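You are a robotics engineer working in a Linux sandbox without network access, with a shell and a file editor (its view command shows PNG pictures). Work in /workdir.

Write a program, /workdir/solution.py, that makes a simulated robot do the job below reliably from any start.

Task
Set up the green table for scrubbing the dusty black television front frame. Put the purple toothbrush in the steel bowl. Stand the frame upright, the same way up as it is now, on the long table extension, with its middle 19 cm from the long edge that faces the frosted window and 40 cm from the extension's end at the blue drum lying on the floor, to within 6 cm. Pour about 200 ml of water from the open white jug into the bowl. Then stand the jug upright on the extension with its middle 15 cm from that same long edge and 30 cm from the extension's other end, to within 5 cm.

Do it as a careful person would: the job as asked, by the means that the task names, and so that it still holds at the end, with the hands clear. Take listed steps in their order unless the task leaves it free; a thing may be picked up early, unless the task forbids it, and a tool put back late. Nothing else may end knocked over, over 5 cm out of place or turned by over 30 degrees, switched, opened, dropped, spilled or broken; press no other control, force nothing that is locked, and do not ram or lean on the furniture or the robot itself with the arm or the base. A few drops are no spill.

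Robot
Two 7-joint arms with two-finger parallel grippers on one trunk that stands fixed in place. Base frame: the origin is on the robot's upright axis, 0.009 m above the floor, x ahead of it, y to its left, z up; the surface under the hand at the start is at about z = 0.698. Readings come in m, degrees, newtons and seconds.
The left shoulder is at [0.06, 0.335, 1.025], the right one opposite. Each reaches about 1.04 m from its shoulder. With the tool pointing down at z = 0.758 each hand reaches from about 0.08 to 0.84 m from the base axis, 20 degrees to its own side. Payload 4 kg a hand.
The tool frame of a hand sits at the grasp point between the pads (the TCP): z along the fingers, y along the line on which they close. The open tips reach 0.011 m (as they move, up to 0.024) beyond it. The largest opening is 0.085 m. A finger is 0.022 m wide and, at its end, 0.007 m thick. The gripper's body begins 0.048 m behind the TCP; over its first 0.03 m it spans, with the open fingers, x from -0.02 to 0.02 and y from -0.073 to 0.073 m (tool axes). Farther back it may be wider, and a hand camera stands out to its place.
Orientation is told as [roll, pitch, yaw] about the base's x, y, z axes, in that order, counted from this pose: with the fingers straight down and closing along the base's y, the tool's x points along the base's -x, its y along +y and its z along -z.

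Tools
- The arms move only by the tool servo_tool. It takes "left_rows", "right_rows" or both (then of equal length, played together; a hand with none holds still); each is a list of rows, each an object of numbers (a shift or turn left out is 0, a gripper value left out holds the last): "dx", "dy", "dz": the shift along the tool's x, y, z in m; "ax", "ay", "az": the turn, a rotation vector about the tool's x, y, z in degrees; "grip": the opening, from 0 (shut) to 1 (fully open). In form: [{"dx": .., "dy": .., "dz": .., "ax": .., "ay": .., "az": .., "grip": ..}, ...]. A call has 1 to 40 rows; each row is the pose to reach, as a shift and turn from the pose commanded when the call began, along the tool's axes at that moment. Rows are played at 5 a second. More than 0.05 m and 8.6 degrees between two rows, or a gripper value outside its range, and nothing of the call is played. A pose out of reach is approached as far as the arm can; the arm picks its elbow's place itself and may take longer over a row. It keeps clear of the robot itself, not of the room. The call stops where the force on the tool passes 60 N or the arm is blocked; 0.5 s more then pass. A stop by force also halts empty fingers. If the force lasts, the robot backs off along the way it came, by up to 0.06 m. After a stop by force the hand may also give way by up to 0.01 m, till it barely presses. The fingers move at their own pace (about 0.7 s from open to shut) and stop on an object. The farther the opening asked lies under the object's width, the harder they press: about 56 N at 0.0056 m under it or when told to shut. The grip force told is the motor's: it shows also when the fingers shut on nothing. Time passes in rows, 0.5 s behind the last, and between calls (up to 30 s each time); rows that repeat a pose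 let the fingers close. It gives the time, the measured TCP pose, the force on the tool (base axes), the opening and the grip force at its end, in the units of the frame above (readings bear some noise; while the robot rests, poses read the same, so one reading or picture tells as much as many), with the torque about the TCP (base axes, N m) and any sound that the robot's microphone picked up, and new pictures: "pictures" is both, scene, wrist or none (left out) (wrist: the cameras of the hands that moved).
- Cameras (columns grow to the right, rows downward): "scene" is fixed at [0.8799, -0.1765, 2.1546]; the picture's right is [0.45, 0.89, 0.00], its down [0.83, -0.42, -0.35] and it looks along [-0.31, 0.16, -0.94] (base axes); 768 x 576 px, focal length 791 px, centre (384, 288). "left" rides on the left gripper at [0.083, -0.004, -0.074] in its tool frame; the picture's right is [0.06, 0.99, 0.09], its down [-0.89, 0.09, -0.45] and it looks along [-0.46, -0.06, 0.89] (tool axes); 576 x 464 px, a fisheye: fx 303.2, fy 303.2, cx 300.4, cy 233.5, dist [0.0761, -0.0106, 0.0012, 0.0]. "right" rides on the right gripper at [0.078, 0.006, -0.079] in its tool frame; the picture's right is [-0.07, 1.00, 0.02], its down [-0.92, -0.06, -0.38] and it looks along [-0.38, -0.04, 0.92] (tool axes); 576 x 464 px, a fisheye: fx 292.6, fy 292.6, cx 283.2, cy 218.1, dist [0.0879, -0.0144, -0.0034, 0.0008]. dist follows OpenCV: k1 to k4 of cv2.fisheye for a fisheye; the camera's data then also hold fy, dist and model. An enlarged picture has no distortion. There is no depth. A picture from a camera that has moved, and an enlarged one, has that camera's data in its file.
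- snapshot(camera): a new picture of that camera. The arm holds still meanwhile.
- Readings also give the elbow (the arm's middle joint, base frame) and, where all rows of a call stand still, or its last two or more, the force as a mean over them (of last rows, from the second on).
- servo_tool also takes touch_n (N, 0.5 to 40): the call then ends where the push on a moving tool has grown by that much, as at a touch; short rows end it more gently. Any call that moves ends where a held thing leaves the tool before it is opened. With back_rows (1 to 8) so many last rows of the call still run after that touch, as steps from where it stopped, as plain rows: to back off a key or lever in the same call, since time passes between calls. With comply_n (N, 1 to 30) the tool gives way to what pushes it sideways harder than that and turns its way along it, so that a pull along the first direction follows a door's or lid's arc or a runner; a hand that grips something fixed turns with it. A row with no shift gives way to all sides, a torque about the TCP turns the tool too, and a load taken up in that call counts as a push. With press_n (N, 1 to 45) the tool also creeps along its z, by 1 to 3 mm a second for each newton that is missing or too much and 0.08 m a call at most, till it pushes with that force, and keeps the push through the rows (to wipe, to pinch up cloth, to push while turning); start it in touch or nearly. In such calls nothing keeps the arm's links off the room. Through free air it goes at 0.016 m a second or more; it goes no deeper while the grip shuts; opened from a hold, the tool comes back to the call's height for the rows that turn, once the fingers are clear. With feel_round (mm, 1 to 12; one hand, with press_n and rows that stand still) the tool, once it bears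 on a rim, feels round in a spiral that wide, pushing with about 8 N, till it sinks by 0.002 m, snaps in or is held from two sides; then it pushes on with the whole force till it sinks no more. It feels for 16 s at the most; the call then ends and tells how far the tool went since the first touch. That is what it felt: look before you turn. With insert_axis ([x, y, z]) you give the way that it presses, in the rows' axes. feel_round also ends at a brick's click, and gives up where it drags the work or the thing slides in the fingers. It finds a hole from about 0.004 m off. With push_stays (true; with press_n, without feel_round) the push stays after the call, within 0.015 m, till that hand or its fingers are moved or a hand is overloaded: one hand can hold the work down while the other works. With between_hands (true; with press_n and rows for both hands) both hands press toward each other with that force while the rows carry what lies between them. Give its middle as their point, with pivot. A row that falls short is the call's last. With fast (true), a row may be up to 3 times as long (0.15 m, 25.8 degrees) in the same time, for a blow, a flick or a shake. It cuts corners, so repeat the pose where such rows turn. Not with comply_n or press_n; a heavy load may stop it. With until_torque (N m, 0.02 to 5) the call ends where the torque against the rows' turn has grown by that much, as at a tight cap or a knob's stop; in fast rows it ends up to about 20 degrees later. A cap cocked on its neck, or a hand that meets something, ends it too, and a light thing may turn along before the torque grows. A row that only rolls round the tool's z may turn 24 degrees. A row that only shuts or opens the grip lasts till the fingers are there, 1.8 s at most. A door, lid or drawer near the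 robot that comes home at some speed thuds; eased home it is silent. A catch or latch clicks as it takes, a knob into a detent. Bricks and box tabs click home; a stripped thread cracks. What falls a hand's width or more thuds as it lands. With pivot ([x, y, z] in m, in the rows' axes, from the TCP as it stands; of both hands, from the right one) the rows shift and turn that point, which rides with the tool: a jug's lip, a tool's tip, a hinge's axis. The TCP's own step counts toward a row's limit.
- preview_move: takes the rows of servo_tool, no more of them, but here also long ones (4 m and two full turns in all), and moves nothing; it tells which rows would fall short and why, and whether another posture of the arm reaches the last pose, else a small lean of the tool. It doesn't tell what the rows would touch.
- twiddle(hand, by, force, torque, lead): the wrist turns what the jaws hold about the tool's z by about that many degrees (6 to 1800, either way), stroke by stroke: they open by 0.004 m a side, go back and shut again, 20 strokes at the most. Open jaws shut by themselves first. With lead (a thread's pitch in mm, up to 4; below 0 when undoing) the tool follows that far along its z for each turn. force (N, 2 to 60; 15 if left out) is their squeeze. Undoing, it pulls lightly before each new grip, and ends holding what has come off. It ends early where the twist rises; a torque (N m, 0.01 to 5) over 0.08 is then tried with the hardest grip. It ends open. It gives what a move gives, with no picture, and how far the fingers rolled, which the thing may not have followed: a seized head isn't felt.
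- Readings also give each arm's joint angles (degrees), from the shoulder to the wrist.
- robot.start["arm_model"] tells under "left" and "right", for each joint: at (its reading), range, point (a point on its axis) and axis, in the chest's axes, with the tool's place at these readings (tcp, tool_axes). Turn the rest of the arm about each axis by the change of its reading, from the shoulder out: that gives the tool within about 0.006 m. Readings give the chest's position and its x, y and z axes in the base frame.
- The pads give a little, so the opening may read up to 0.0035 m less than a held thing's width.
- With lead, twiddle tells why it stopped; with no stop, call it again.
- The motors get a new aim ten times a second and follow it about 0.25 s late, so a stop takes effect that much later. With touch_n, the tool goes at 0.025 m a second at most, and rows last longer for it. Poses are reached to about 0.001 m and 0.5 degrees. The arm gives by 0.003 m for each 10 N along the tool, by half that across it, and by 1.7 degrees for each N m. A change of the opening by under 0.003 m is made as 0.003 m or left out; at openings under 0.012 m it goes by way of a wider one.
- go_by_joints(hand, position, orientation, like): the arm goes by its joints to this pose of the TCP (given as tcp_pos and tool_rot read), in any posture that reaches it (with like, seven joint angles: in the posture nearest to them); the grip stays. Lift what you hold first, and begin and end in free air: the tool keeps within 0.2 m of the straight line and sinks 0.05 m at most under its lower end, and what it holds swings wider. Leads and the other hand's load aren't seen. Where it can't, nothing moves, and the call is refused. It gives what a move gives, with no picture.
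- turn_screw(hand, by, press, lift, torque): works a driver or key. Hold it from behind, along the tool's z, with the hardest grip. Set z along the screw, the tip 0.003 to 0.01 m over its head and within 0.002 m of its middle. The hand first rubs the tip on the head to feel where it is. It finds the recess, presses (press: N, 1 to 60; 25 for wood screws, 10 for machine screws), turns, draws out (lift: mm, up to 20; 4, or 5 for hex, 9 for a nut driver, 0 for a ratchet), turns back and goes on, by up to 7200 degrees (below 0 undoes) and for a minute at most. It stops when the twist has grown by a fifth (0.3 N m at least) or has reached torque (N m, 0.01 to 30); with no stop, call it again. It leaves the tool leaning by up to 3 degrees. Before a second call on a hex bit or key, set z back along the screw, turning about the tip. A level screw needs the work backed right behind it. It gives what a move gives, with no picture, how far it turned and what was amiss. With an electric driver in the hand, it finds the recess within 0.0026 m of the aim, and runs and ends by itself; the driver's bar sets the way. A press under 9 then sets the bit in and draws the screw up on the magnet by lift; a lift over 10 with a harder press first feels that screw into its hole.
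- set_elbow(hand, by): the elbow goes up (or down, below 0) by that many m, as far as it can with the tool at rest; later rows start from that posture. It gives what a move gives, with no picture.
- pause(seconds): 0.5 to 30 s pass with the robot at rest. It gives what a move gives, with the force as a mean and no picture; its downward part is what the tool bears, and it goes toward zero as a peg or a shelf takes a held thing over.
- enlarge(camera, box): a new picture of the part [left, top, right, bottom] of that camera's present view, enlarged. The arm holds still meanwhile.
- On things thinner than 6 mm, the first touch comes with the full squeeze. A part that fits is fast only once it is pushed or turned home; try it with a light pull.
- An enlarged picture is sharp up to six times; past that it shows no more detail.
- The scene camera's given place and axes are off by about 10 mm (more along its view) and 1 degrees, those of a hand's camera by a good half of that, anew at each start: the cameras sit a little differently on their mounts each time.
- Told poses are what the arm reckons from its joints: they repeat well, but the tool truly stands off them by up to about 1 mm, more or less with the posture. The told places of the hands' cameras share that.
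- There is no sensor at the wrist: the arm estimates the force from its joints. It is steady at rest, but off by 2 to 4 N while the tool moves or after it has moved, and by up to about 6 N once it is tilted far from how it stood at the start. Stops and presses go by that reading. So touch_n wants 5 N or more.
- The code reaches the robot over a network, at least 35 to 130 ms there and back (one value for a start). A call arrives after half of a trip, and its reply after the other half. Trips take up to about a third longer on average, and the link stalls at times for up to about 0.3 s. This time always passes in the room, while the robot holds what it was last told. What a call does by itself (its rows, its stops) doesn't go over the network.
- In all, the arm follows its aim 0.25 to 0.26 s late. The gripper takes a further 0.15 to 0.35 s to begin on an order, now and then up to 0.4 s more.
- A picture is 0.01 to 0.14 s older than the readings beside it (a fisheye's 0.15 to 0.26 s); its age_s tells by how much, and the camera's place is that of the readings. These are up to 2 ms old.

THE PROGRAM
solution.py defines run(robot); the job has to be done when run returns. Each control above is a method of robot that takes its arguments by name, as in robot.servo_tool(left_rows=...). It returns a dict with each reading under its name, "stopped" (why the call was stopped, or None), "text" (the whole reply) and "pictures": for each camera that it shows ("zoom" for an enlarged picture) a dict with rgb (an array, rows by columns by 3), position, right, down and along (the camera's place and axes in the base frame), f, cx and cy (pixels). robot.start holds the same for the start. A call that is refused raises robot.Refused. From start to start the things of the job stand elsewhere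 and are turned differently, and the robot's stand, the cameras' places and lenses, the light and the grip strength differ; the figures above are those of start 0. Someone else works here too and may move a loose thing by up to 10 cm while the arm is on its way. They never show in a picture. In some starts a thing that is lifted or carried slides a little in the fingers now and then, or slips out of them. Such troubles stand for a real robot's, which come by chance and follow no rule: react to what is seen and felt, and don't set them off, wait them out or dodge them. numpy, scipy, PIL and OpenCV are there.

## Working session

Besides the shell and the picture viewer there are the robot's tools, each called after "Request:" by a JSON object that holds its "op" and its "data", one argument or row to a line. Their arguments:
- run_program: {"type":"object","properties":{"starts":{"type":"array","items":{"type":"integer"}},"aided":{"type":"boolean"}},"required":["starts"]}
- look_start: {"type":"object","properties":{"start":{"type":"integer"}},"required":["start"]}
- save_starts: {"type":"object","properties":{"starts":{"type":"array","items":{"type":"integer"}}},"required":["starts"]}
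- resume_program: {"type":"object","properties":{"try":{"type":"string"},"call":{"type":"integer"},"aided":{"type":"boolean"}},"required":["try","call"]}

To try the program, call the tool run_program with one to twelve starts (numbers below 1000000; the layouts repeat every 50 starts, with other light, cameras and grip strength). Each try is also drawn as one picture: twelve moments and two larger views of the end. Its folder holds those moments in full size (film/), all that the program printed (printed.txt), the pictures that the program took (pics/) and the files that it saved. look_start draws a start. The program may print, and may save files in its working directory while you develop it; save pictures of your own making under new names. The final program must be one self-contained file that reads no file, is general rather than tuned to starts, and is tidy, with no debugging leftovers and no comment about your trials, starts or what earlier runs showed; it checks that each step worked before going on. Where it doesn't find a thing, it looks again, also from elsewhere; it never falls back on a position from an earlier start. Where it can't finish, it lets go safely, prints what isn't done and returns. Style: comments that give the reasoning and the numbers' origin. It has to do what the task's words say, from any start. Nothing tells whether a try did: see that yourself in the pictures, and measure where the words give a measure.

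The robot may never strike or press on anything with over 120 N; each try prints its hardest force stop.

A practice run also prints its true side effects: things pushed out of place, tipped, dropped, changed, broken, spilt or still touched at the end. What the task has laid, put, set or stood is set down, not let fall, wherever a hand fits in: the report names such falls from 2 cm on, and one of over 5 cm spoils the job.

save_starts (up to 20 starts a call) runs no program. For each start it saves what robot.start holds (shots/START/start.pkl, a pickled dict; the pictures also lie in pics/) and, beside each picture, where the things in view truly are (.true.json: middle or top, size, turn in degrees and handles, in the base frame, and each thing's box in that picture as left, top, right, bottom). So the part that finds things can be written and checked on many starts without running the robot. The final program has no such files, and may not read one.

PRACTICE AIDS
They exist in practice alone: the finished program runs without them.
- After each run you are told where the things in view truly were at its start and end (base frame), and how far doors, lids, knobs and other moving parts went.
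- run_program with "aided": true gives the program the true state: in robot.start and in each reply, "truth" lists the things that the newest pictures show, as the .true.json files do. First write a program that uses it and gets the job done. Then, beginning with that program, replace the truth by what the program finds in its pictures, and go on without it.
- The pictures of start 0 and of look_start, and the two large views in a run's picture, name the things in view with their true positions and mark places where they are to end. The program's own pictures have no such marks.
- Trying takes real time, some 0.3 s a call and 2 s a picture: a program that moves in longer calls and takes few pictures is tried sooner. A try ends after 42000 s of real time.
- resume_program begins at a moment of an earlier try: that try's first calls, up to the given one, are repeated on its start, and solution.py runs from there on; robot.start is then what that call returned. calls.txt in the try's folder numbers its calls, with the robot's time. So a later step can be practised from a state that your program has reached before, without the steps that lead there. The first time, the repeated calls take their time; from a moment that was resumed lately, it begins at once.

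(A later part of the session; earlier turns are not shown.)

```bash
cd /workdir; mkdir -p dev; cat > dev/summ.py <<'E'
import json,pickle,glob,sys
import numpy as np, cv2
N=30
for name in ["purple toothbrush","wash bowl","television front frame","table extension","water jug"]:
    print(name)
    for s in range(N):
        th={}
        for c in ['scene','left','right']:
            for t in json.load(open(f'shots/{s}/pics/000_{c}.true.json'))['things']: th[t['name']]=t
        t=th.get(name)
        print(s,{k:v for k,v in t.items() if k not in('name','box')} if t else None)
d=pickle.load(open('shots/0/start.pkl','rb'))
for k,v in d.items():
    if k!='pictures': print(k,v)
for s in range(N):
    d=pickle.load(open(f'shots/{s}/start.pkl','rb'))
    p=d['pictures']['scene']
    print(s,d['left_tcp_pos'],d['right_tcp_pos'],p['position'],p['along'],p['right'],p['f'])
E
python3 dev/summ.py
```

```text
purple toothbrush
0 {'centre': [0.744, 0.042, 0.706], 'size': [0.183, 0.012, 0.015], 'yaw': 26.0, 'tilt': 0, 'foot_top_z': [0.698, 0.714]}
1 {'centre': [0.756, 0.082, 0.723], 'size': [0.186, 0.012, 0.016], 'yaw': 27.0, 'tilt': 0, 'foot_top_z': [0.715, 0.731]}
2 {'centre': [0.779, -0.037, 0.726], 'size': [0.186, 0.012, 0.016], 'yaw': 20.0, 'tilt': 0, 'foot_top_z': [0.718, 0.734]}
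3 {'centre': [0.822, 0.061, 0.732], 'size': [0.186, 0.012, 0.016], 'yaw': 29.0, 'tilt': 0, 'foot_top_z': [0.724, 0.74]}
4 {'centre': [0.745, -0.104, 0.731], 'size': [0.189, 0.012, 0.016], 'yaw': 18.0, 'tilt': 0, 'foot_top_z': [0.724, 0.739]}
5 {'centre': [0.766, -0.081, 0.72], 'size': [0.186, 0.012, 0.016], 'yaw': 18.0, 'tilt': 0, 'foot_top_z': [0.712, 0.727]}
6 {'centre': [0.741, -0.004, 0.728], 'size': [0.186, 0.012, 0.016], 'yaw': 24.0, 'tilt': 0, 'foot_top_z': [0.721, 0.736]}
7 {'centre': [0.803, 0.094, 0.719], 'size': [0.183, 0.012, 0.015], 'yaw': 26.0, 'tilt': 0, 'foot_top_z': [0.711, 0.726]}
8 {'centre': [0.791, 0.03, 0.733], 'size': [0.186, 0.012, 0.016], 'yaw': 28.0, 'tilt': 0, 'foot_top_z': [0.726, 0.741]}
9 {'centre': [0.799, -0.011, 0.73], 'size': [0.186, 0.012, 0.016], 'yaw': 18.0, 'tilt': 0, 'foot_top_z': [0.722, 0.737]}
10 {'centre': [0.731, 0.068, 0.732], 'size': [0.186, 0.012, 0.016], 'yaw': 26.0, 'tilt': 0, 'foot_top_z': [0.724, 0.74]}
11 {'centre': [0.761, 0.128, 0.713], 'size': [0.182, 0.012, 0.015], 'yaw': 29.0, 'tilt': 0, 'foot_top_z': [0.706, 0.721]}
12 {'centre': [0.776, 0.05, 0.746], 'size': [0.19, 0.012, 0.016], 'yaw': 27.0, 'tilt': 0, 'foot_top_z': [0.738, 0.754]}
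13 {'centre': [0.776, -0.063, 0.737], 'size': [0.189, 0.012, 0.016], 'yaw': 18.0, 'tilt': 0, 'foot_top_z': [0.729, 0.745]}
14 {'centre': [0.734, -0.077, 0.722], 'size': [0.182, 0.012, 0.015], 'yaw': 18.0, 'tilt': 0, 'foot_top_z': [0.714, 0.729]}
15 {'centre': [0.75, -0.048, 0.731], 'size': [0.186, 0.012, 0.016], 'yaw': 18.0, 'tilt': 0, 'foot_top_z': [0.723, 0.738]}
16 {'centre': [0.807, -0.035, 0.707], 'size': [0.183, 0.012, 0.015], 'yaw': 21.0, 'tilt': 0, 'foot_top_z': [0.699, 0.714]}
17 {'centre': [0.733, 0.025, 0.719], 'size': [0.183, 0.012, 0.015], 'yaw': 24.0, 'tilt': 0, 'foot_top_z': [0.711, 0.727]}
18 {'centre': [0.806, 0.079, 0.722], 'size': [0.186, 0.012, 0.016], 'yaw': 29.0, 'tilt': 0, 'foot_top_z': [0.714, 0.729]}
19 {'centre': [0.776, 0.088, 0.724], 'size': [0.186, 0.012, 0.016], 'yaw': 30.0, 'tilt': 0, 'foot_top_z': [0.716, 0.732]}
20 {'centre': [0.791, -0.043, 0.733], 'size': [0.189, 0.012, 0.016], 'yaw': 22.0, 'tilt': 0, 'foot_top_z': [0.725, 0.74]}
21 {'centre': [0.822, 0.064, 0.745], 'size': [0.19, 0.012, 0.016], 'yaw': 26.0, 'tilt': 0, 'foot_top_z': [0.737, 0.753]}
22 {'centre': [0.778, -0.063, 0.734], 'size': [0.186, 0.012, 0.016], 'yaw': 20.0, 'tilt': 0, 'foot_top_z': [0.726, 0.741]}
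23 {'centre': [0.773, -0.064, 0.72], 'size': [0.183, 0.012, 0.015], 'yaw': 21.0, 'tilt': 0, 'foot_top_z': [0.713, 0.728]}
24 {'centre': [0.783, 0.082, 0.741], 'size': [0.19, 0.012, 0.016], 'yaw': 28.0, 'tilt': 0, 'foot_top_z': [0.733, 0.749]}
25 {'centre': [0.799, 0.146, 0.719], 'size': [0.186, 0.012, 0.016], 'yaw': 30.0, 'tilt': 0, 'foot_top_z': [0.711, 0.726]}
26 {'centre': [0.757, 0.058, 0.705], 'size': [0.183, 0.012, 0.015], 'yaw': 25.0, 'tilt': 0, 'foot_top_z': [0.697, 0.712]}
27 {'centre': [0.802, 0.026, 0.721], 'size': [0.186, 0.012, 0.016], 'yaw': 21.0, 'tilt': 0, 'foot_top_z': [0.713, 0.729]}
28 {'centre': [0.759, 0.016, 0.732], 'size': [0.186, 0.012, 0.016], 'yaw': 26.0, 'tilt': 0, 'foot_top_z': [0.724, 0.739]}
29 {'centre': [0.744, 0.016, 0.727], 'size': [0.186, 0.012, 0.016], 'yaw': 20.0, 'tilt': 0, 'foot_top_z': [0.719, 0.735]}
wash bowl
0 {'centre': [0.596, -0.142, 0.743], 'size': [0.196, 0.193, 0.088], 'yaw': 8.0, 'tilt': 0, 'foot_top_z': [0.698, 0.787]}
1 {'centre': [0.619, -0.139, 0.76], 'size': [0.2, 0.197, 0.09], 'yaw': -87.0, 'tilt': 0, 'foot_top_z': [0.715, 0.805]}
2 {'centre': [0.619, -0.242, 0.763], 'size': [0.2, 0.197, 0.09], 'yaw': -94.0, 'tilt': 0, 'foot_top_z': [0.718, 0.808]}
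3 {'centre': [0.72, -0.136, 0.769], 'size': [0.2, 0.197, 0.09], 'yaw': 87.0, 'tilt': 0, 'foot_top_z': [0.724, 0.815]}
4 {'centre': [0.598, -0.293, 0.769], 'size': [0.204, 0.2, 0.092], 'yaw': -106.0, 'tilt': 0, 'foot_top_z': [0.724, 0.815]}
5 {'centre': [0.649, -0.295, 0.757], 'size': [0.2, 0.197, 0.09], 'yaw': 177.0, 'tilt': 0, 'foot_top_z': [0.712, 0.802]}
6 {'centre': [0.598, -0.203, 0.766], 'size': [0.2, 0.197, 0.09], 'yaw': -161.0, 'tilt': 0, 'foot_top_z': [0.721, 0.811]}
7 {'centre': [0.661, -0.099, 0.755], 'size': [0.197, 0.194, 0.089], 'yaw': 8.0, 'tilt': 0, 'foot_top_z': [0.711, 0.8]}
8 {'centre': [0.687, -0.186, 0.771], 'size': [0.2, 0.197, 0.09], 'yaw': 172.0, 'tilt': 0, 'foot_top_z': [0.726, 0.816]}
9 {'centre': [0.632, -0.21, 0.767], 'size': [0.2, 0.197, 0.09], 'yaw': -96.0, 'tilt': 0, 'foot_top_z': [0.722, 0.812]}
10 {'centre': [0.544, -0.142, 0.769], 'size': [0.2, 0.197, 0.09], 'yaw': -176.0, 'tilt': 0, 'foot_top_z': [0.724, 0.814]}
11 {'centre': [0.624, -0.065, 0.75], 'size': [0.196, 0.193, 0.088], 'yaw': -85.0, 'tilt': 0, 'foot_top_z': [0.706, 0.794]}
12 {'centre': [0.6, -0.148, 0.784], 'size': [0.204, 0.201, 0.092], 'yaw': 89.0, 'tilt': 0, 'foot_top_z': [0.738, 0.83]}
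13 {'centre': [0.604, -0.264, 0.775], 'size': [0.204, 0.2, 0.092], 'yaw': -96.0, 'tilt': 0, 'foot_top_z': [0.729, 0.821]}
14 {'centre': [0.569, -0.272, 0.758], 'size': [0.196, 0.193, 0.088], 'yaw': -96.0, 'tilt': 0, 'foot_top_z': [0.714, 0.803]}
15 {'centre': [0.519, -0.211, 0.768], 'size': [0.2, 0.197, 0.09], 'yaw': -94.0, 'tilt': 0, 'foot_top_z': [0.723, 0.813]}
16 {'centre': [0.651, -0.239, 0.743], 'size': [0.197, 0.194, 0.089], 'yaw': -93.0, 'tilt': 0, 'foot_top_z': [0.699, 0.788]}
17 {'centre': [0.564, -0.166, 0.756], 'size': [0.197, 0.194, 0.088], 'yaw': 169.0, 'tilt': 0, 'foot_top_z': [0.711, 0.8]}
18 {'centre': [0.713, -0.144, 0.759], 'size': [0.2, 0.197, 0.09], 'yaw': 3.0, 'tilt': 0, 'foot_top_z': [0.714, 0.804]}
19 {'centre': [0.628, -0.125, 0.761], 'size': [0.2, 0.197, 0.09], 'yaw': 22.0, 'tilt': 0, 'foot_top_z': [0.716, 0.806]}
20 {'centre': [0.655, -0.243, 0.77], 'size': [0.203, 0.2, 0.092], 'yaw': -82.0, 'tilt': 0, 'foot_top_z': [0.725, 0.816]}
21 {'centre': [0.68, -0.16, 0.783], 'size': [0.204, 0.201, 0.092], 'yaw': -88.0, 'tilt': 0, 'foot_top_z': [0.737, 0.829]}
22 {'centre': [0.583, -0.256, 0.771], 'size': [0.2, 0.197, 0.09], 'yaw': -17.0, 'tilt': 0, 'foot_top_z': [0.726, 0.816]}
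23 {'centre': [0.577, -0.254, 0.757], 'size': [0.197, 0.194, 0.089], 'yaw': 100.0, 'tilt': 0, 'foot_top_z': [0.713, 0.801]}
24 {'centre': [0.628, -0.129, 0.779], 'size': [0.204, 0.201, 0.092], 'yaw': -177.0, 'tilt': 0, 'foot_top_z': [0.733, 0.825]}
25 {'centre': [0.732, -0.087, 0.756], 'size': [0.2, 0.197, 0.09], 'yaw': -86.0, 'tilt': 0, 'foot_top_z': [0.711, 0.801]}
26 {'centre': [0.648, -0.142, 0.741], 'size': [0.196, 0.193, 0.088], 'yaw': -81.0, 'tilt': 0, 'foot_top_z': [0.697, 0.786]}
27 {'centre': [0.691, -0.192, 0.758], 'size': [0.2, 0.197, 0.09], 'yaw': 177.0, 'tilt': 0, 'foot_top_z': [0.713, 0.803]}
28 {'centre': [0.567, -0.196, 0.769], 'size': [0.2, 0.197, 0.09], 'yaw': 1.0, 'tilt': 0, 'foot_top_z': [0.724, 0.814]}
29 {'centre': [0.597, -0.173, 0.764], 'size': [0.2, 0.197, 0.09], 'yaw': 4.0, 'tilt': 0, 'foot_top_z': [0.719, 0.81]}
television front frame
0 {'centre': [0.726, 0.262, 0.86], 'size': [0.434, 0.161, 0.323], 'yaw': -69.0, 'tilt': 0, 'foot_top_z': [0.698, 1.022]}
1 {'centre': [0.736, 0.306, 0.88], 'size': [0.442, 0.164, 0.329], 'yaw': -69.0, 'tilt': 0, 'foot_top_z': [0.715, 1.044]}
2 {'centre': [0.783, 0.188, 0.883], 'size': [0.442, 0.164, 0.329], 'yaw': -75.0, 'tilt': 0, 'foot_top_z': [0.718, 1.047]}
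3 {'centre': [0.791, 0.283, 0.889], 'size': [0.442, 0.164, 0.329], 'yaw': -66.0, 'tilt': 0, 'foot_top_z': [0.724, 1.054]}
4 {'centre': [0.76, 0.124, 0.891], 'size': [0.45, 0.167, 0.335], 'yaw': -77.0, 'tilt': 0, 'foot_top_z': [0.724, 1.058]}
5 {'centre': [0.78, 0.144, 0.876], 'size': [0.442, 0.164, 0.329], 'yaw': -77.0, 'tilt': 0, 'foot_top_z': [0.712, 1.041]}
6 {'centre': [0.733, 0.221, 0.885], 'size': [0.442, 0.164, 0.329], 'yaw': -72.0, 'tilt': 0, 'foot_top_z': [0.721, 1.05]}
7 {'centre': [0.786, 0.315, 0.873], 'size': [0.435, 0.161, 0.324], 'yaw': -69.0, 'tilt': 0, 'foot_top_z': [0.711, 1.035]}
8 {'centre': [0.766, 0.253, 0.89], 'size': [0.442, 0.164, 0.329], 'yaw': -68.0, 'tilt': 0, 'foot_top_z': [0.726, 1.055]}
9 {'centre': [0.812, 0.213, 0.886], 'size': [0.442, 0.164, 0.329], 'yaw': -77.0, 'tilt': 0, 'foot_top_z': [0.722, 1.051]}
10 {'centre': [0.715, 0.292, 0.889], 'size': [0.442, 0.164, 0.329], 'yaw': -70.0, 'tilt': 0, 'foot_top_z': [0.724, 1.053]}
11 {'centre': [0.731, 0.346, 0.867], 'size': [0.433, 0.161, 0.323], 'yaw': -66.0, 'tilt': 0, 'foot_top_z': [0.706, 1.028]}
12 {'centre': [0.755, 0.278, 0.906], 'size': [0.451, 0.167, 0.336], 'yaw': -69.0, 'tilt': 0, 'foot_top_z': [0.738, 1.074]}
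13 {'centre': [0.791, 0.165, 0.897], 'size': [0.45, 0.167, 0.335], 'yaw': -77.0, 'tilt': 0, 'foot_top_z': [0.729, 1.064]}
14 {'centre': [0.748, 0.143, 0.876], 'size': [0.434, 0.161, 0.323], 'yaw': -77.0, 'tilt': 0, 'foot_top_z': [0.714, 1.037]}
15 {'centre': [0.763, 0.176, 0.887], 'size': [0.442, 0.164, 0.329], 'yaw': -77.0, 'tilt': 0, 'foot_top_z': [0.723, 1.052]}
16 {'centre': [0.809, 0.186, 0.861], 'size': [0.435, 0.161, 0.324], 'yaw': -74.0, 'tilt': 0, 'foot_top_z': [0.699, 1.023]}
17 {'centre': [0.722, 0.245, 0.873], 'size': [0.435, 0.161, 0.323], 'yaw': -71.0, 'tilt': 0, 'foot_top_z': [0.711, 1.035]}
18 {'centre': [0.779, 0.302, 0.878], 'size': [0.442, 0.164, 0.329], 'yaw': -67.0, 'tilt': 0, 'foot_top_z': [0.714, 1.043]}
19 {'centre': [0.743, 0.31, 0.881], 'size': [0.442, 0.164, 0.329], 'yaw': -65.0, 'tilt': 0, 'foot_top_z': [0.716, 1.045]}
20 {'centre': [0.79, 0.186, 0.892], 'size': [0.45, 0.167, 0.335], 'yaw': -73.0, 'tilt': 0, 'foot_top_z': [0.725, 1.059]}
21 {'centre': [0.804, 0.293, 0.905], 'size': [0.45, 0.167, 0.335], 'yaw': -69.0, 'tilt': 0, 'foot_top_z': [0.737, 1.072]}
22 {'centre': [0.783, 0.162, 0.89], 'size': [0.442, 0.164, 0.329], 'yaw': -75.0, 'tilt': 0, 'foot_top_z': [0.726, 1.055]}
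23 {'centre': [0.776, 0.157, 0.875], 'size': [0.435, 0.162, 0.324], 'yaw': -74.0, 'tilt': 0, 'foot_top_z': [0.713, 1.037]}
24 {'centre': [0.755, 0.309, 0.901], 'size': [0.451, 0.167, 0.335], 'yaw': -67.0, 'tilt': 0, 'foot_top_z': [0.733, 1.069]}
25 {'centre': [0.765, 0.368, 0.875], 'size': [0.442, 0.164, 0.329], 'yaw': -65.0, 'tilt': 0, 'foot_top_z': [0.711, 1.04]}
26 {'centre': [0.745, 0.279, 0.859], 'size': [0.434, 0.161, 0.323], 'yaw': -71.0, 'tilt': 0, 'foot_top_z': [0.697, 1.02]}
27 {'centre': [0.805, 0.251, 0.878], 'size': [0.442, 0.164, 0.329], 'yaw': -74.0, 'tilt': 0, 'foot_top_z': [0.713, 1.042]}
28 {'centre': [0.743, 0.24, 0.888], 'size': [0.442, 0.164, 0.329], 'yaw': -70.0, 'tilt': 0, 'foot_top_z': [0.724, 1.053]}
29 {'centre': [0.748, 0.241, 0.884], 'size': [0.442, 0.164, 0.329], 'yaw': -75.0, 'tilt': 0, 'foot_top_z': [0.719, 1.049]}
table extension
0 {'top': [0.436, -0.044, 0.698], 'size': [1.257, 0.363], 'yaw': -88.0}
1 {'top': [0.443, -0.008, 0.715], 'size': [1.28, 0.37], 'yaw': -87.0}
2 {'top': [0.458, -0.092, 0.718], 'size': [1.28, 0.37], 'yaw': -94.0}
3 {'top': [0.514, -0.044, 0.724], 'size': [1.28, 0.37], 'yaw': -84.0}
4 {'top': [0.416, -0.145, 0.724], 'size': [1.303, 0.377], 'yaw': -96.0}
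5 {'top': [0.443, -0.122, 0.712], 'size': [1.28, 0.37], 'yaw': -96.0}
6 {'top': [0.424, -0.077, 0.721], 'size': [1.28, 0.37], 'yaw': -90.0}
7 {'top': [0.494, 0.009, 0.711], 'size': [1.26, 0.364], 'yaw': -88.0}
8 {'top': [0.479, -0.065, 0.726], 'size': [1.28, 0.37], 'yaw': -86.0}
9 {'top': [0.477, -0.053, 0.722], 'size': [1.28, 0.37], 'yaw': -96.0}
10 {'top': [0.416, -0.015, 0.724], 'size': [1.28, 0.37], 'yaw': -88.0}
11 {'top': [0.458, 0.027, 0.706], 'size': [1.255, 0.363], 'yaw': -85.0}
12 {'top': [0.456, -0.042, 0.738], 'size': [1.306, 0.377], 'yaw': -87.0}
13 {'top': [0.447, -0.104, 0.729], 'size': [1.302, 0.376], 'yaw': -96.0}
14 {'top': [0.418, -0.118, 0.714], 'size': [1.255, 0.363], 'yaw': -96.0}
15 {'top': [0.427, -0.09, 0.723], 'size': [1.28, 0.37], 'yaw': -96.0}
16 {'top': [0.491, -0.092, 0.699], 'size': [1.259, 0.364], 'yaw': -93.0}
17 {'top': [0.422, -0.052, 0.711], 'size': [1.258, 0.364], 'yaw': -89.0}
18 {'top': [0.497, -0.022, 0.714], 'size': [1.28, 0.37], 'yaw': -85.0}
19 {'top': [0.469, -0.02, 0.716], 'size': [1.28, 0.37], 'yaw': -84.0}
20 {'top': [0.466, -0.106, 0.725], 'size': [1.302, 0.376], 'yaw': -92.0}
21 {'top': [0.502, -0.023, 0.737], 'size': [1.304, 0.377], 'yaw': -88.0}
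22 {'top': [0.456, -0.116, 0.726], 'size': [1.28, 0.37], 'yaw': -94.0}
23 {'top': [0.457, -0.121, 0.713], 'size': [1.261, 0.364], 'yaw': -93.0}
24 {'top': [0.467, -0.019, 0.733], 'size': [1.305, 0.377], 'yaw': -85.0}
25 {'top': [0.492, 0.038, 0.711], 'size': [1.28, 0.37], 'yaw': -84.0}
26 {'top': [0.447, -0.019, 0.697], 'size': [1.257, 0.363], 'yaw': -89.0}
27 {'top': [0.482, -0.031, 0.713], 'size': [1.28, 0.37], 'yaw': -93.0}
28 {'top': [0.444, -0.068, 0.724], 'size': [1.28, 0.37], 'yaw': -88.0}
29 {'top': [0.423, -0.04, 0.72], 'size': [1.28, 0.37], 'yaw': -93.0}
water jug
0 {'centre': [0.338, -0.213, 0.83], 'size': [0.167, 0.116, 0.263], 'yaw': -47.0, 'tilt': 0, 'foot_top_z': [0.698, 0.962], 'handles': [[0.385, -0.263, 0.866]]}
1 {'centre': [0.401, -0.155, 0.849], 'size': [0.17, 0.118, 0.268], 'yaw': 5.0, 'tilt': 0, 'foot_top_z': [0.715, 0.983], 'handles': [[0.47, -0.148, 0.886]]}
2 {'centre': [0.342, -0.182, 0.852], 'size': [0.17, 0.118, 0.268], 'yaw': -92.0, 'tilt': 0, 'foot_top_z': [0.718, 0.986], 'handles': [[0.34, -0.252, 0.889]]}
3 {'centre': [0.417, -0.221, 0.858], 'size': [0.17, 0.118, 0.268], 'yaw': -63.0, 'tilt': 0, 'foot_top_z': [0.724, 0.992], 'handles': [[0.448, -0.283, 0.895]]}
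4 {'centre': [0.348, -0.329, 0.86], 'size': [0.173, 0.12, 0.273], 'yaw': -108.0, 'tilt': 0, 'foot_top_z': [0.724, 0.996], 'handles': [[0.326, -0.396, 0.897]]}
5 {'centre': [0.328, -0.2, 0.846], 'size': [0.17, 0.118, 0.268], 'yaw': 160.0, 'tilt': 0, 'foot_top_z': [0.712, 0.98], 'handles': [[0.263, -0.176, 0.882]]}
6 {'centre': [0.343, -0.257, 0.855], 'size': [0.17, 0.118, 0.268], 'yaw': -90.0, 'tilt': 0, 'foot_top_z': [0.721, 0.989], 'handles': [[0.343, -0.326, 0.891]]}
7 {'centre': [0.397, -0.165, 0.843], 'size': [0.168, 0.116, 0.264], 'yaw': -93.0, 'tilt': 0, 'foot_top_z': [0.711, 0.975], 'handles': [[0.393, -0.233, 0.879]]}
8 {'centre': [0.377, -0.224, 0.86], 'size': [0.17, 0.118, 0.268], 'yaw': -22.0, 'tilt': 0, 'foot_top_z': [0.726, 0.994], 'handles': [[0.442, -0.25, 0.896]]}
9 {'centre': [0.425, -0.239, 0.856], 'size': [0.17, 0.118, 0.268], 'yaw': 87.0, 'tilt': 0, 'foot_top_z': [0.722, 0.99], 'handles': [[0.429, -0.17, 0.893]]}
10 {'centre': [0.307, -0.243, 0.858], 'size': [0.17, 0.118, 0.268], 'yaw': -74.0, 'tilt': 0, 'foot_top_z': [0.724, 0.992], 'handles': [[0.327, -0.31, 0.895]]}
11 {'centre': [0.373, -0.13, 0.837], 'size': [0.167, 0.116, 0.263], 'yaw': 78.0, 'tilt': 0, 'foot_top_z': [0.706, 0.969], 'handles': [[0.387, -0.063, 0.873]]}
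12 {'centre': [0.375, -0.185, 0.875], 'size': [0.174, 0.12, 0.273], 'yaw': -2.0, 'tilt': 0, 'foot_top_z': [0.738, 1.012], 'handles': [[0.446, -0.188, 0.912]]}
13 {'centre': [0.379, -0.216, 0.866], 'size': [0.173, 0.12, 0.273], 'yaw': -173.0, 'tilt': 0, 'foot_top_z': [0.729, 1.002], 'handles': [[0.309, -0.225, 0.903]]}
14 {'centre': [0.356, -0.208, 0.846], 'size': [0.167, 0.116, 0.263], 'yaw': 172.0, 'tilt': 0, 'foot_top_z': [0.714, 0.977], 'handles': [[0.289, -0.199, 0.882]]}
15 {'centre': [0.294, -0.145, 0.857], 'size': [0.17, 0.118, 0.268], 'yaw': -5.0, 'tilt': 0, 'foot_top_z': [0.723, 0.991], 'handles': [[0.363, -0.152, 0.894]]}
16 {'centre': [0.415, -0.194, 0.831], 'size': [0.168, 0.116, 0.264], 'yaw': -174.0, 'tilt': 0, 'foot_top_z': [0.699, 0.963], 'handles': [[0.347, -0.202, 0.867]]}
17 {'centre': [0.318, -0.263, 0.843], 'size': [0.167, 0.116, 0.263], 'yaw': -49.0, 'tilt': 0, 'foot_top_z': [0.711, 0.975], 'handles': [[0.363, -0.315, 0.879]]}
18 {'centre': [0.456, -0.123, 0.848], 'size': [0.17, 0.118, 0.268], 'yaw': 179.0, 'tilt': 0, 'foot_top_z': [0.714, 0.982], 'handles': [[0.386, -0.122, 0.884]]}
19 {'centre': [0.398, -0.142, 0.85], 'size': [0.17, 0.118, 0.268], 'yaw': -88.0, 'tilt': 0, 'foot_top_z': [0.716, 0.984], 'handles': [[0.401, -0.212, 0.887]]}
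20 {'centre': [0.36, -0.183, 0.861], 'size': [0.173, 0.12, 0.273], 'yaw': 176.0, 'tilt': 0, 'foot_top_z': [0.725, 0.997], 'handles': [[0.289, -0.179, 0.898]]}
21 {'centre': [0.453, -0.126, 0.874], 'size': [0.174, 0.12, 0.273], 'yaw': 3.0, 'tilt': 0, 'foot_top_z': [0.737, 1.01], 'handles': [[0.524, -0.122, 0.911]]}
22 {'centre': [0.329, -0.315, 0.86], 'size': [0.17, 0.118, 0.268], 'yaw': -93.0, 'tilt': 0, 'foot_top_z': [0.726, 0.994], 'handles': [[0.326, -0.385, 0.896]]}
23 {'centre': [0.369, -0.293, 0.845], 'size': [0.168, 0.116, 0.264], 'yaw': -93.0, 'tilt': 0, 'foot_top_z': [0.713, 0.977], 'handles': [[0.365, -0.362, 0.881]]}
24 {'centre': [0.417, -0.248, 0.87], 'size': [0.174, 0.12, 0.273], 'yaw': -82.0, 'tilt': 0, 'foot_top_z': [0.733, 1.007], 'handles': [[0.426, -0.319, 0.907]]}
25 {'centre': [0.459, -0.154, 0.845], 'size': [0.17, 0.118, 0.268], 'yaw': 178.0, 'tilt': 0, 'foot_top_z': [0.711, 0.979], 'handles': [[0.39, -0.152, 0.881]]}
26 {'centre': [0.418, -0.131, 0.829], 'size': [0.167, 0.116, 0.263], 'yaw': 96.0, 'tilt': 0, 'foot_top_z': [0.697, 0.96], 'handles': [[0.41, -0.063, 0.865]]}
27 {'centre': [0.422, -0.153, 0.847], 'size': [0.17, 0.118, 0.268], 'yaw': -61.0, 'tilt': 0, 'foot_top_z': [0.713, 0.981], 'handles': [[0.455, -0.214, 0.884]]}
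28 {'centre': [0.321, -0.195, 0.858], 'size': [0.17, 0.118, 0.268], 'yaw': 78.0, 'tilt': 0, 'foot_top_z': [0.724, 0.992], 'handles': [[0.336, -0.127, 0.894]]}
29 {'centre': [0.304, -0.187, 0.853], 'size': [0.17, 0.118, 0.268], 'yaw': -35.0, 'tilt': 0, 'foot_top_z': [0.719, 0.987], 'handles': [[0.361, -0.227, 0.89]]}
stopped None
text clock: 0.0
left_tcp_pos: [0.4429, 0.1257, 1.0425]
left_tool_rot: [0.1, -0.2, 0.0]
left_ft_force: [0.0, 0.0, 0.0]
left_moment: [0.0, 0.0, 0.0]
left_gripper_width: 0.0853
left_gripper_force: 0.0
left_joint angles: [2.1, 21.9, -37.9, 84.8, 13.7, 77.8, 139.2]
left_elbow: [0.2129, 0.3309, 1.4169]
right_tcp_pos: [0.4606, -0.2891, 1.0851]
right_tool_rot: [0.0, -0.1, 0.0]
right_ft_force: [0.0, 0.0, 0.0]
right_moment: [0.0, 0.0, 0.0]
right_gripper_width: 0.0853
right_gripper_force: 0.0
right_joint angles: [131.7, -32.0, 93.1, 86.7, 32.0, 91.0, 142.7]
right_elbow: [0.2141, -0.4839, 1.3848]
chest position: [-0.0, 0.0001, 1.0247]
chest axes: [[1.0, 0.0004, 0.0], [-0.0004, 1.0, 0.0], [0.0, 0.0, 1.0]]
clock 0.0
left_tcp_pos [0.4429, 0.1257, 1.0425]
left_tool_rot [0.1, -0.2, 0.0]
left_ft_force [0.0, 0.0, 0.0]
left_moment [0.0, 0.0, 0.0]
left_gripper_width 0.0853
left_gripper_force 0.0
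left_joint angles [2.1, 21.9, -37.9, 84.8, 13.7, 77.8, 139.2]
left_elbow [0.2129, 0.3309, 1.4169]
right_tcp_pos [0.4606, -0.2891, 1.0851]
right_tool_rot [0.0, -0.1, 0.0]
right_ft_force [0.0, 0.0, 0.0]
right_moment [0.0, 0.0, 0.0]
right_gripper_width 0.0853
right_gripper_force 0.0
right_joint angles [131.7, -32.0, 93.1, 86.7, 32.0, 91.0, 142.7]
right_elbow [0.2141, -0.4839, 1.3848]
chest position [-0.0, 0.0001, 1.0247]
chest axes [[1.0, 0.0004, 0.0], [-0.0004, 1.0, 0.0], [0.0, 0.0, 1.0]]
arm_model {'left': {'at': [2.11, 21.92, -37.87, 84.83, 13.73, 77.82, 139.19], 'range': [[-175.0, 175.0], [-126.0, 126.0], [-175.0, 175.0], [2.0, 145.0], [-175.0, 175.0], [-117.0, 117.0], [-175.0, 175.0]], 'point': [[0.06, 0.33, -0.1284], [0.0602, 0.3354, 0.0], [0.1389, 0.3388, 0.1952], [0.2136, 0.3311, 0.3918], [0.364, 0.193, 0.3495], [0.4423, 0.1252, 0.3273], [0.4427, 0.1253, 0.1598]], 'axis': [[0.0, 0.0, -1.0], [0.0368, 0.9993, 0.0], [0.3731, -0.0138, 0.9277], [0.5981, 0.7679, -0.2292], [0.74, -0.639, -0.2099], [0.6541, 0.7564, 0.003], [0.0028, 0.0015, -1.0]], 'slides': [False, False, False, False, False, False, False], 'tcp': [0.4431, 0.1255, 0.0178], 'tool_axes': [[-1.0, 0.0007, -0.0028], [0.0007, 1.0, 0.0015], [0.0028, 0.0015, -1.0]]}, 'right': {'at': [131.66, -31.96, 93.09, 86.75, 31.95, 91.02, 142.65], 'range': [[-175.0, 175.0], [-126.0, 126.0], [-175.0, 175.0], [2.0, 145.0], [-175.0, 175.0], [-117.0, 117.0], [-175.0, 175.0]], 'point': [[0.06, -0.33, -0.1284], [0.064, -0.3264, 0.0], [0.1428, -0.4054, 0.1785], [0.2135, -0.4843, 0.3604], [0.3759, -0.3537, 0.3678], [0.46, -0.2894, 0.3699], [0.4602, -0.2891, 0.2025]], 'axis': [[0.0, 0.0, 1.0], [-0.7471, -0.6647, 0.0], [-0.3518, 0.3954, -0.8484], [-0.5229, 0.6687, 0.5285], [-0.7951, -0.6062, -0.0197], [-0.6063, 0.7953, -0.0007], [-0.0019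, -0.0006, 1.0]], 'slides': [False, False, False, False, False, False, False], 'tcp': [0.4605, -0.289, 0.0604], 'tool_axes': [[-1.0, 0.0005, -0.0019], [0.0005, 1.0, 0.0006], [0.0019, 0.0006, -1.0]]}}
0 [0.4429, 0.1257, 1.0425] [0.4606, -0.2891, 1.0851] [ 0.8799 -0.1765  2.1546] [-0.314   0.1591 -0.936 ] [0.452 0.892 0.   ] 791.3
1 [0.4399, 0.1333, 1.1272] [0.4245, -0.1774, 1.1087] [ 0.8214 -0.0926  2.2429] [-0.2583  0.0992 -0.9609] [0.3586 0.9335 0.    ] 791.0
2 [0.4538, 0.0743, 1.0661] [0.4589, -0.2917, 1.0619] [0.7546 0.2002 1.8659] [-0.2719 -0.2285 -0.9348] [-0.6434  0.7655  0.    ] 491.6
3 [0.4972, 0.2195, 1.06] [0.4858, -0.2448, 1.0738] [0.7866 0.2695 1.8594] [-0.2656 -0.2409 -0.9335] [-0.6718  0.7408  0.    ] 499.0
4 [0.4596, 0.0082, 1.1559] [0.4258, -0.3376, 1.1194] [ 0.8734 -0.1121  1.8727] [-0.3489  0.0517 -0.9357] [0.1465 0.9892 0.    ] 592.8
5 [0.4582, 0.0388, 1.1422] [0.456, -0.2952, 1.0461] [0.3755 0.1548 2.2444] [ 0.0503 -0.1508 -0.9873] [-0.9487 -0.3163  0.    ] 791.3
6 [0.4483, 0.1037, 1.1164] [0.437, -0.3228, 1.0769] [ 0.179  -0.0992  1.8648] [ 0.2637  0.0537 -0.9631] [ 0.1997 -0.9798  0.    ] 497.2
7 [0.4872, 0.2407, 1.0319] [0.4294, -0.1645, 1.0723] [0.8062 0.3503 1.8508] [-0.2815 -0.2885 -0.9152] [-0.7158  0.6983  0.    ] 509.5
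8 [0.4464, 0.1116, 1.1154] [0.4152, -0.1968, 1.0929] [0.7907 0.2813 1.8376] [-0.2781 -0.2659 -0.923 ] [-0.691   0.7228  0.    ] 531.5
9 [0.4364, 0.1444, 1.1195] [0.4381, -0.3217, 1.1136] [0.7186 0.5204 2.2076] [-0.112  -0.3623 -0.9253] [-0.9554  0.2954  0.    ] 673.8
10 [0.4336, 0.1542, 1.0712] [0.4236, -0.1784, 1.1038] [0.2353 0.0384 1.8995] [ 0.1843  0.0319 -0.9823] [ 0.1706 -0.9853  0.    ] 483.2
11 [0.4134, 0.2013, 1.1143] [0.415, -0.1977, 1.1001] [0.486  0.2471 1.9042] [ 0.0177 -0.1301 -0.9913] [-0.9909 -0.1348  0.    ] 466.5
12 [0.333, 0.5489, 1.1515] [0.3879, -0.2469, 1.1642] [9.0530e-01 5.0000e-04 1.8923e+00] [-0.3629  0.0384 -0.9311] [0.1053 0.9944 0.    ] 583.2
13 [0.4482, 0.1018, 1.0645] [0.474, -0.4107, 1.0719] [0.6186 0.2957 1.9063] [-0.059  -0.2396 -0.9691] [-0.9709  0.2393  0.    ] 547.0
14 [0.4535, 0.0768, 1.0889] [0.4624, -0.375, 1.062] [ 0.892  -0.4164  2.154 ] [-0.332   0.2492 -0.9098] [0.6003 0.7997 0.    ] 791.3
15 [0.4451, 0.1155, 1.0504] [0.4002, -0.2272, 1.1097] [ 0.8095 -0.0199  2.2314] [-0.2514  0.0135 -0.9678] [0.0538 0.9986 0.    ] 698.1
16 [0.4543, 0.0723, 1.0616] [0.4968, -0.3065, 1.0503] [0.5414 0.1385 1.8934] [-0.0133 -0.1556 -0.9877] [-0.9964  0.0851  0.    ] 444.8
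17 [0.4509, 0.0908, 1.0464] [0.4603, -0.2895, 1.0617] [ 0.2137 -0.0791  1.8568] [ 0.2031  0.0452 -0.9781] [ 0.2171 -0.9761  0.    ] 463.7
18 [0.4399, 0.1355, 1.0597] [0.488, -0.2387, 1.0404] [0.7738 0.18   1.9111] [-0.247  -0.0985 -0.964 ] [-0.3702  0.9289  0.    ] 529.9
19 [0.4235, 0.181, 1.1432] [0.3984, -0.2294, 1.1225] [0.6275 0.1061 1.9199] [-0.116  -0.0328 -0.9927] [-0.2722  0.9623  0.    ] 517.7
20 [0.369, 0.0731, 1.1305] [0.3852, -0.2526, 1.1526] [ 0.6453 -0.0023  1.929 ] [-0.1224 -0.0149 -0.9924] [-0.1212  0.9926  0.    ] 507.1
21 [0.4388, 0.138, 1.124] [0.4009, -0.2261, 1.1421] [0.6375 0.2112 1.9607] [-0.0854 -0.1627 -0.983 ] [-0.8855  0.4647  0.    ] 436.5
22 [0.5403, 0.0598, 1.1072] [0.4467, -0.3096, 1.106] [ 0.3208 -0.119   2.2454] [ 0.0922  0.0438 -0.9948] [ 0.4296 -0.903   0.    ] 675.0
23 [0.4532, 0.0731, 1.0891] [0.4505, -0.3039, 1.0824] [0.4928 0.2132 1.8677] [-0.0027 -0.2053 -0.9787] [-0.9999  0.0133  0.    ] 493.9
24 [0.4417, 0.1276, 1.0959] [0.4284, -0.1673, 1.0817] [0.6376 0.3606 1.9089] [-0.108  -0.2827 -0.9531] [-0.9341  0.3569  0.    ] 452.1
25 [0.5197, 0.2555, 1.0353] [0.4163, -0.196, 1.1026] [0.5254 0.2889 1.929 ] [ 0.0073 -0.1563 -0.9877] [-0.9989 -0.0463  0.    ] 453.8
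26 [0.4392, 0.1346, 1.0837] [0.4071, -0.2137, 1.1124] [0.6357 0.3652 1.8719] [-0.1226 -0.2969 -0.947 ] [-0.9243  0.3816  0.    ] 469.4
27 [0.4397, 0.1367, 1.1271] [0.4588, -0.2923, 1.0781] [0.6715 0.0837 1.9405] [-0.1443  0.0076 -0.9895] [0.0528 0.9986 0.    ] 498.2
28 [0.4495, 0.6029, 1.0946] [0.4601, -0.2895, 1.068] [ 0.1247 -0.0738  1.8851] [ 0.2798  0.1033 -0.9545] [ 0.3464 -0.9381  0.    ] 505.6
29 [0.4355, 0.1475, 1.0471] [0.3888, -0.2454, 1.144] [0.7557 0.1002 1.891 ] [-0.2898 -0.0413 -0.9562] [-0.1409  0.99    0.    ] 516.0
```

```bash
cd /workdir; cat > dev/mont.py <<'E'
import sys, cv2, numpy as np
def mont(files,out,cols=3,w=None,labels=None):
    ims=[]
    for i,f in enumerate(files):
        im=cv2.imread(f) if isinstance(f,str) else f.copy()
        if w: im=cv2.resize(im,(w,int(im.shape[0]*w/im.shape[1])),interpolation=cv2.INTER_AREA)
        lab=labels[i] if labels else (f[-32:] if isinstance(f,str) else str(i))
        cv2.putText(im,str(lab),(3,14),0,0.45,(0,255,255),1)
        ims.append(im)
    H=max(i.shape[0] for i in ims);W=max(i.shape[1] for i in ims)
    rows=(len(ims)+cols-1)//cols
    M=np.zeros((rows*H,cols*W,3),np.uint8)
    for k,i in enumerate(ims):
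        M[k//cols*H:k//cols*H+i.shape[0],k%cols*W:k%cols*W+i.shape[1]]=i
    cv2.imwrite(out,M)
if __name__=='__main__':
    mont(sys.argv[4:],sys.argv[1],int(sys.argv[2]),int(sys.argv[3]))
E
python3 dev/mont.py /tmp/a.png 3 640 shots/{1,2,3,4,5,6,7,8,9}/pics/000_scene.png
python3 dev/mont.py /tmp/b.png 3 640 shots/{10,11,12,13,15,18,21,25,28}/pics/000_scene.png
```

```text
(no output)
```

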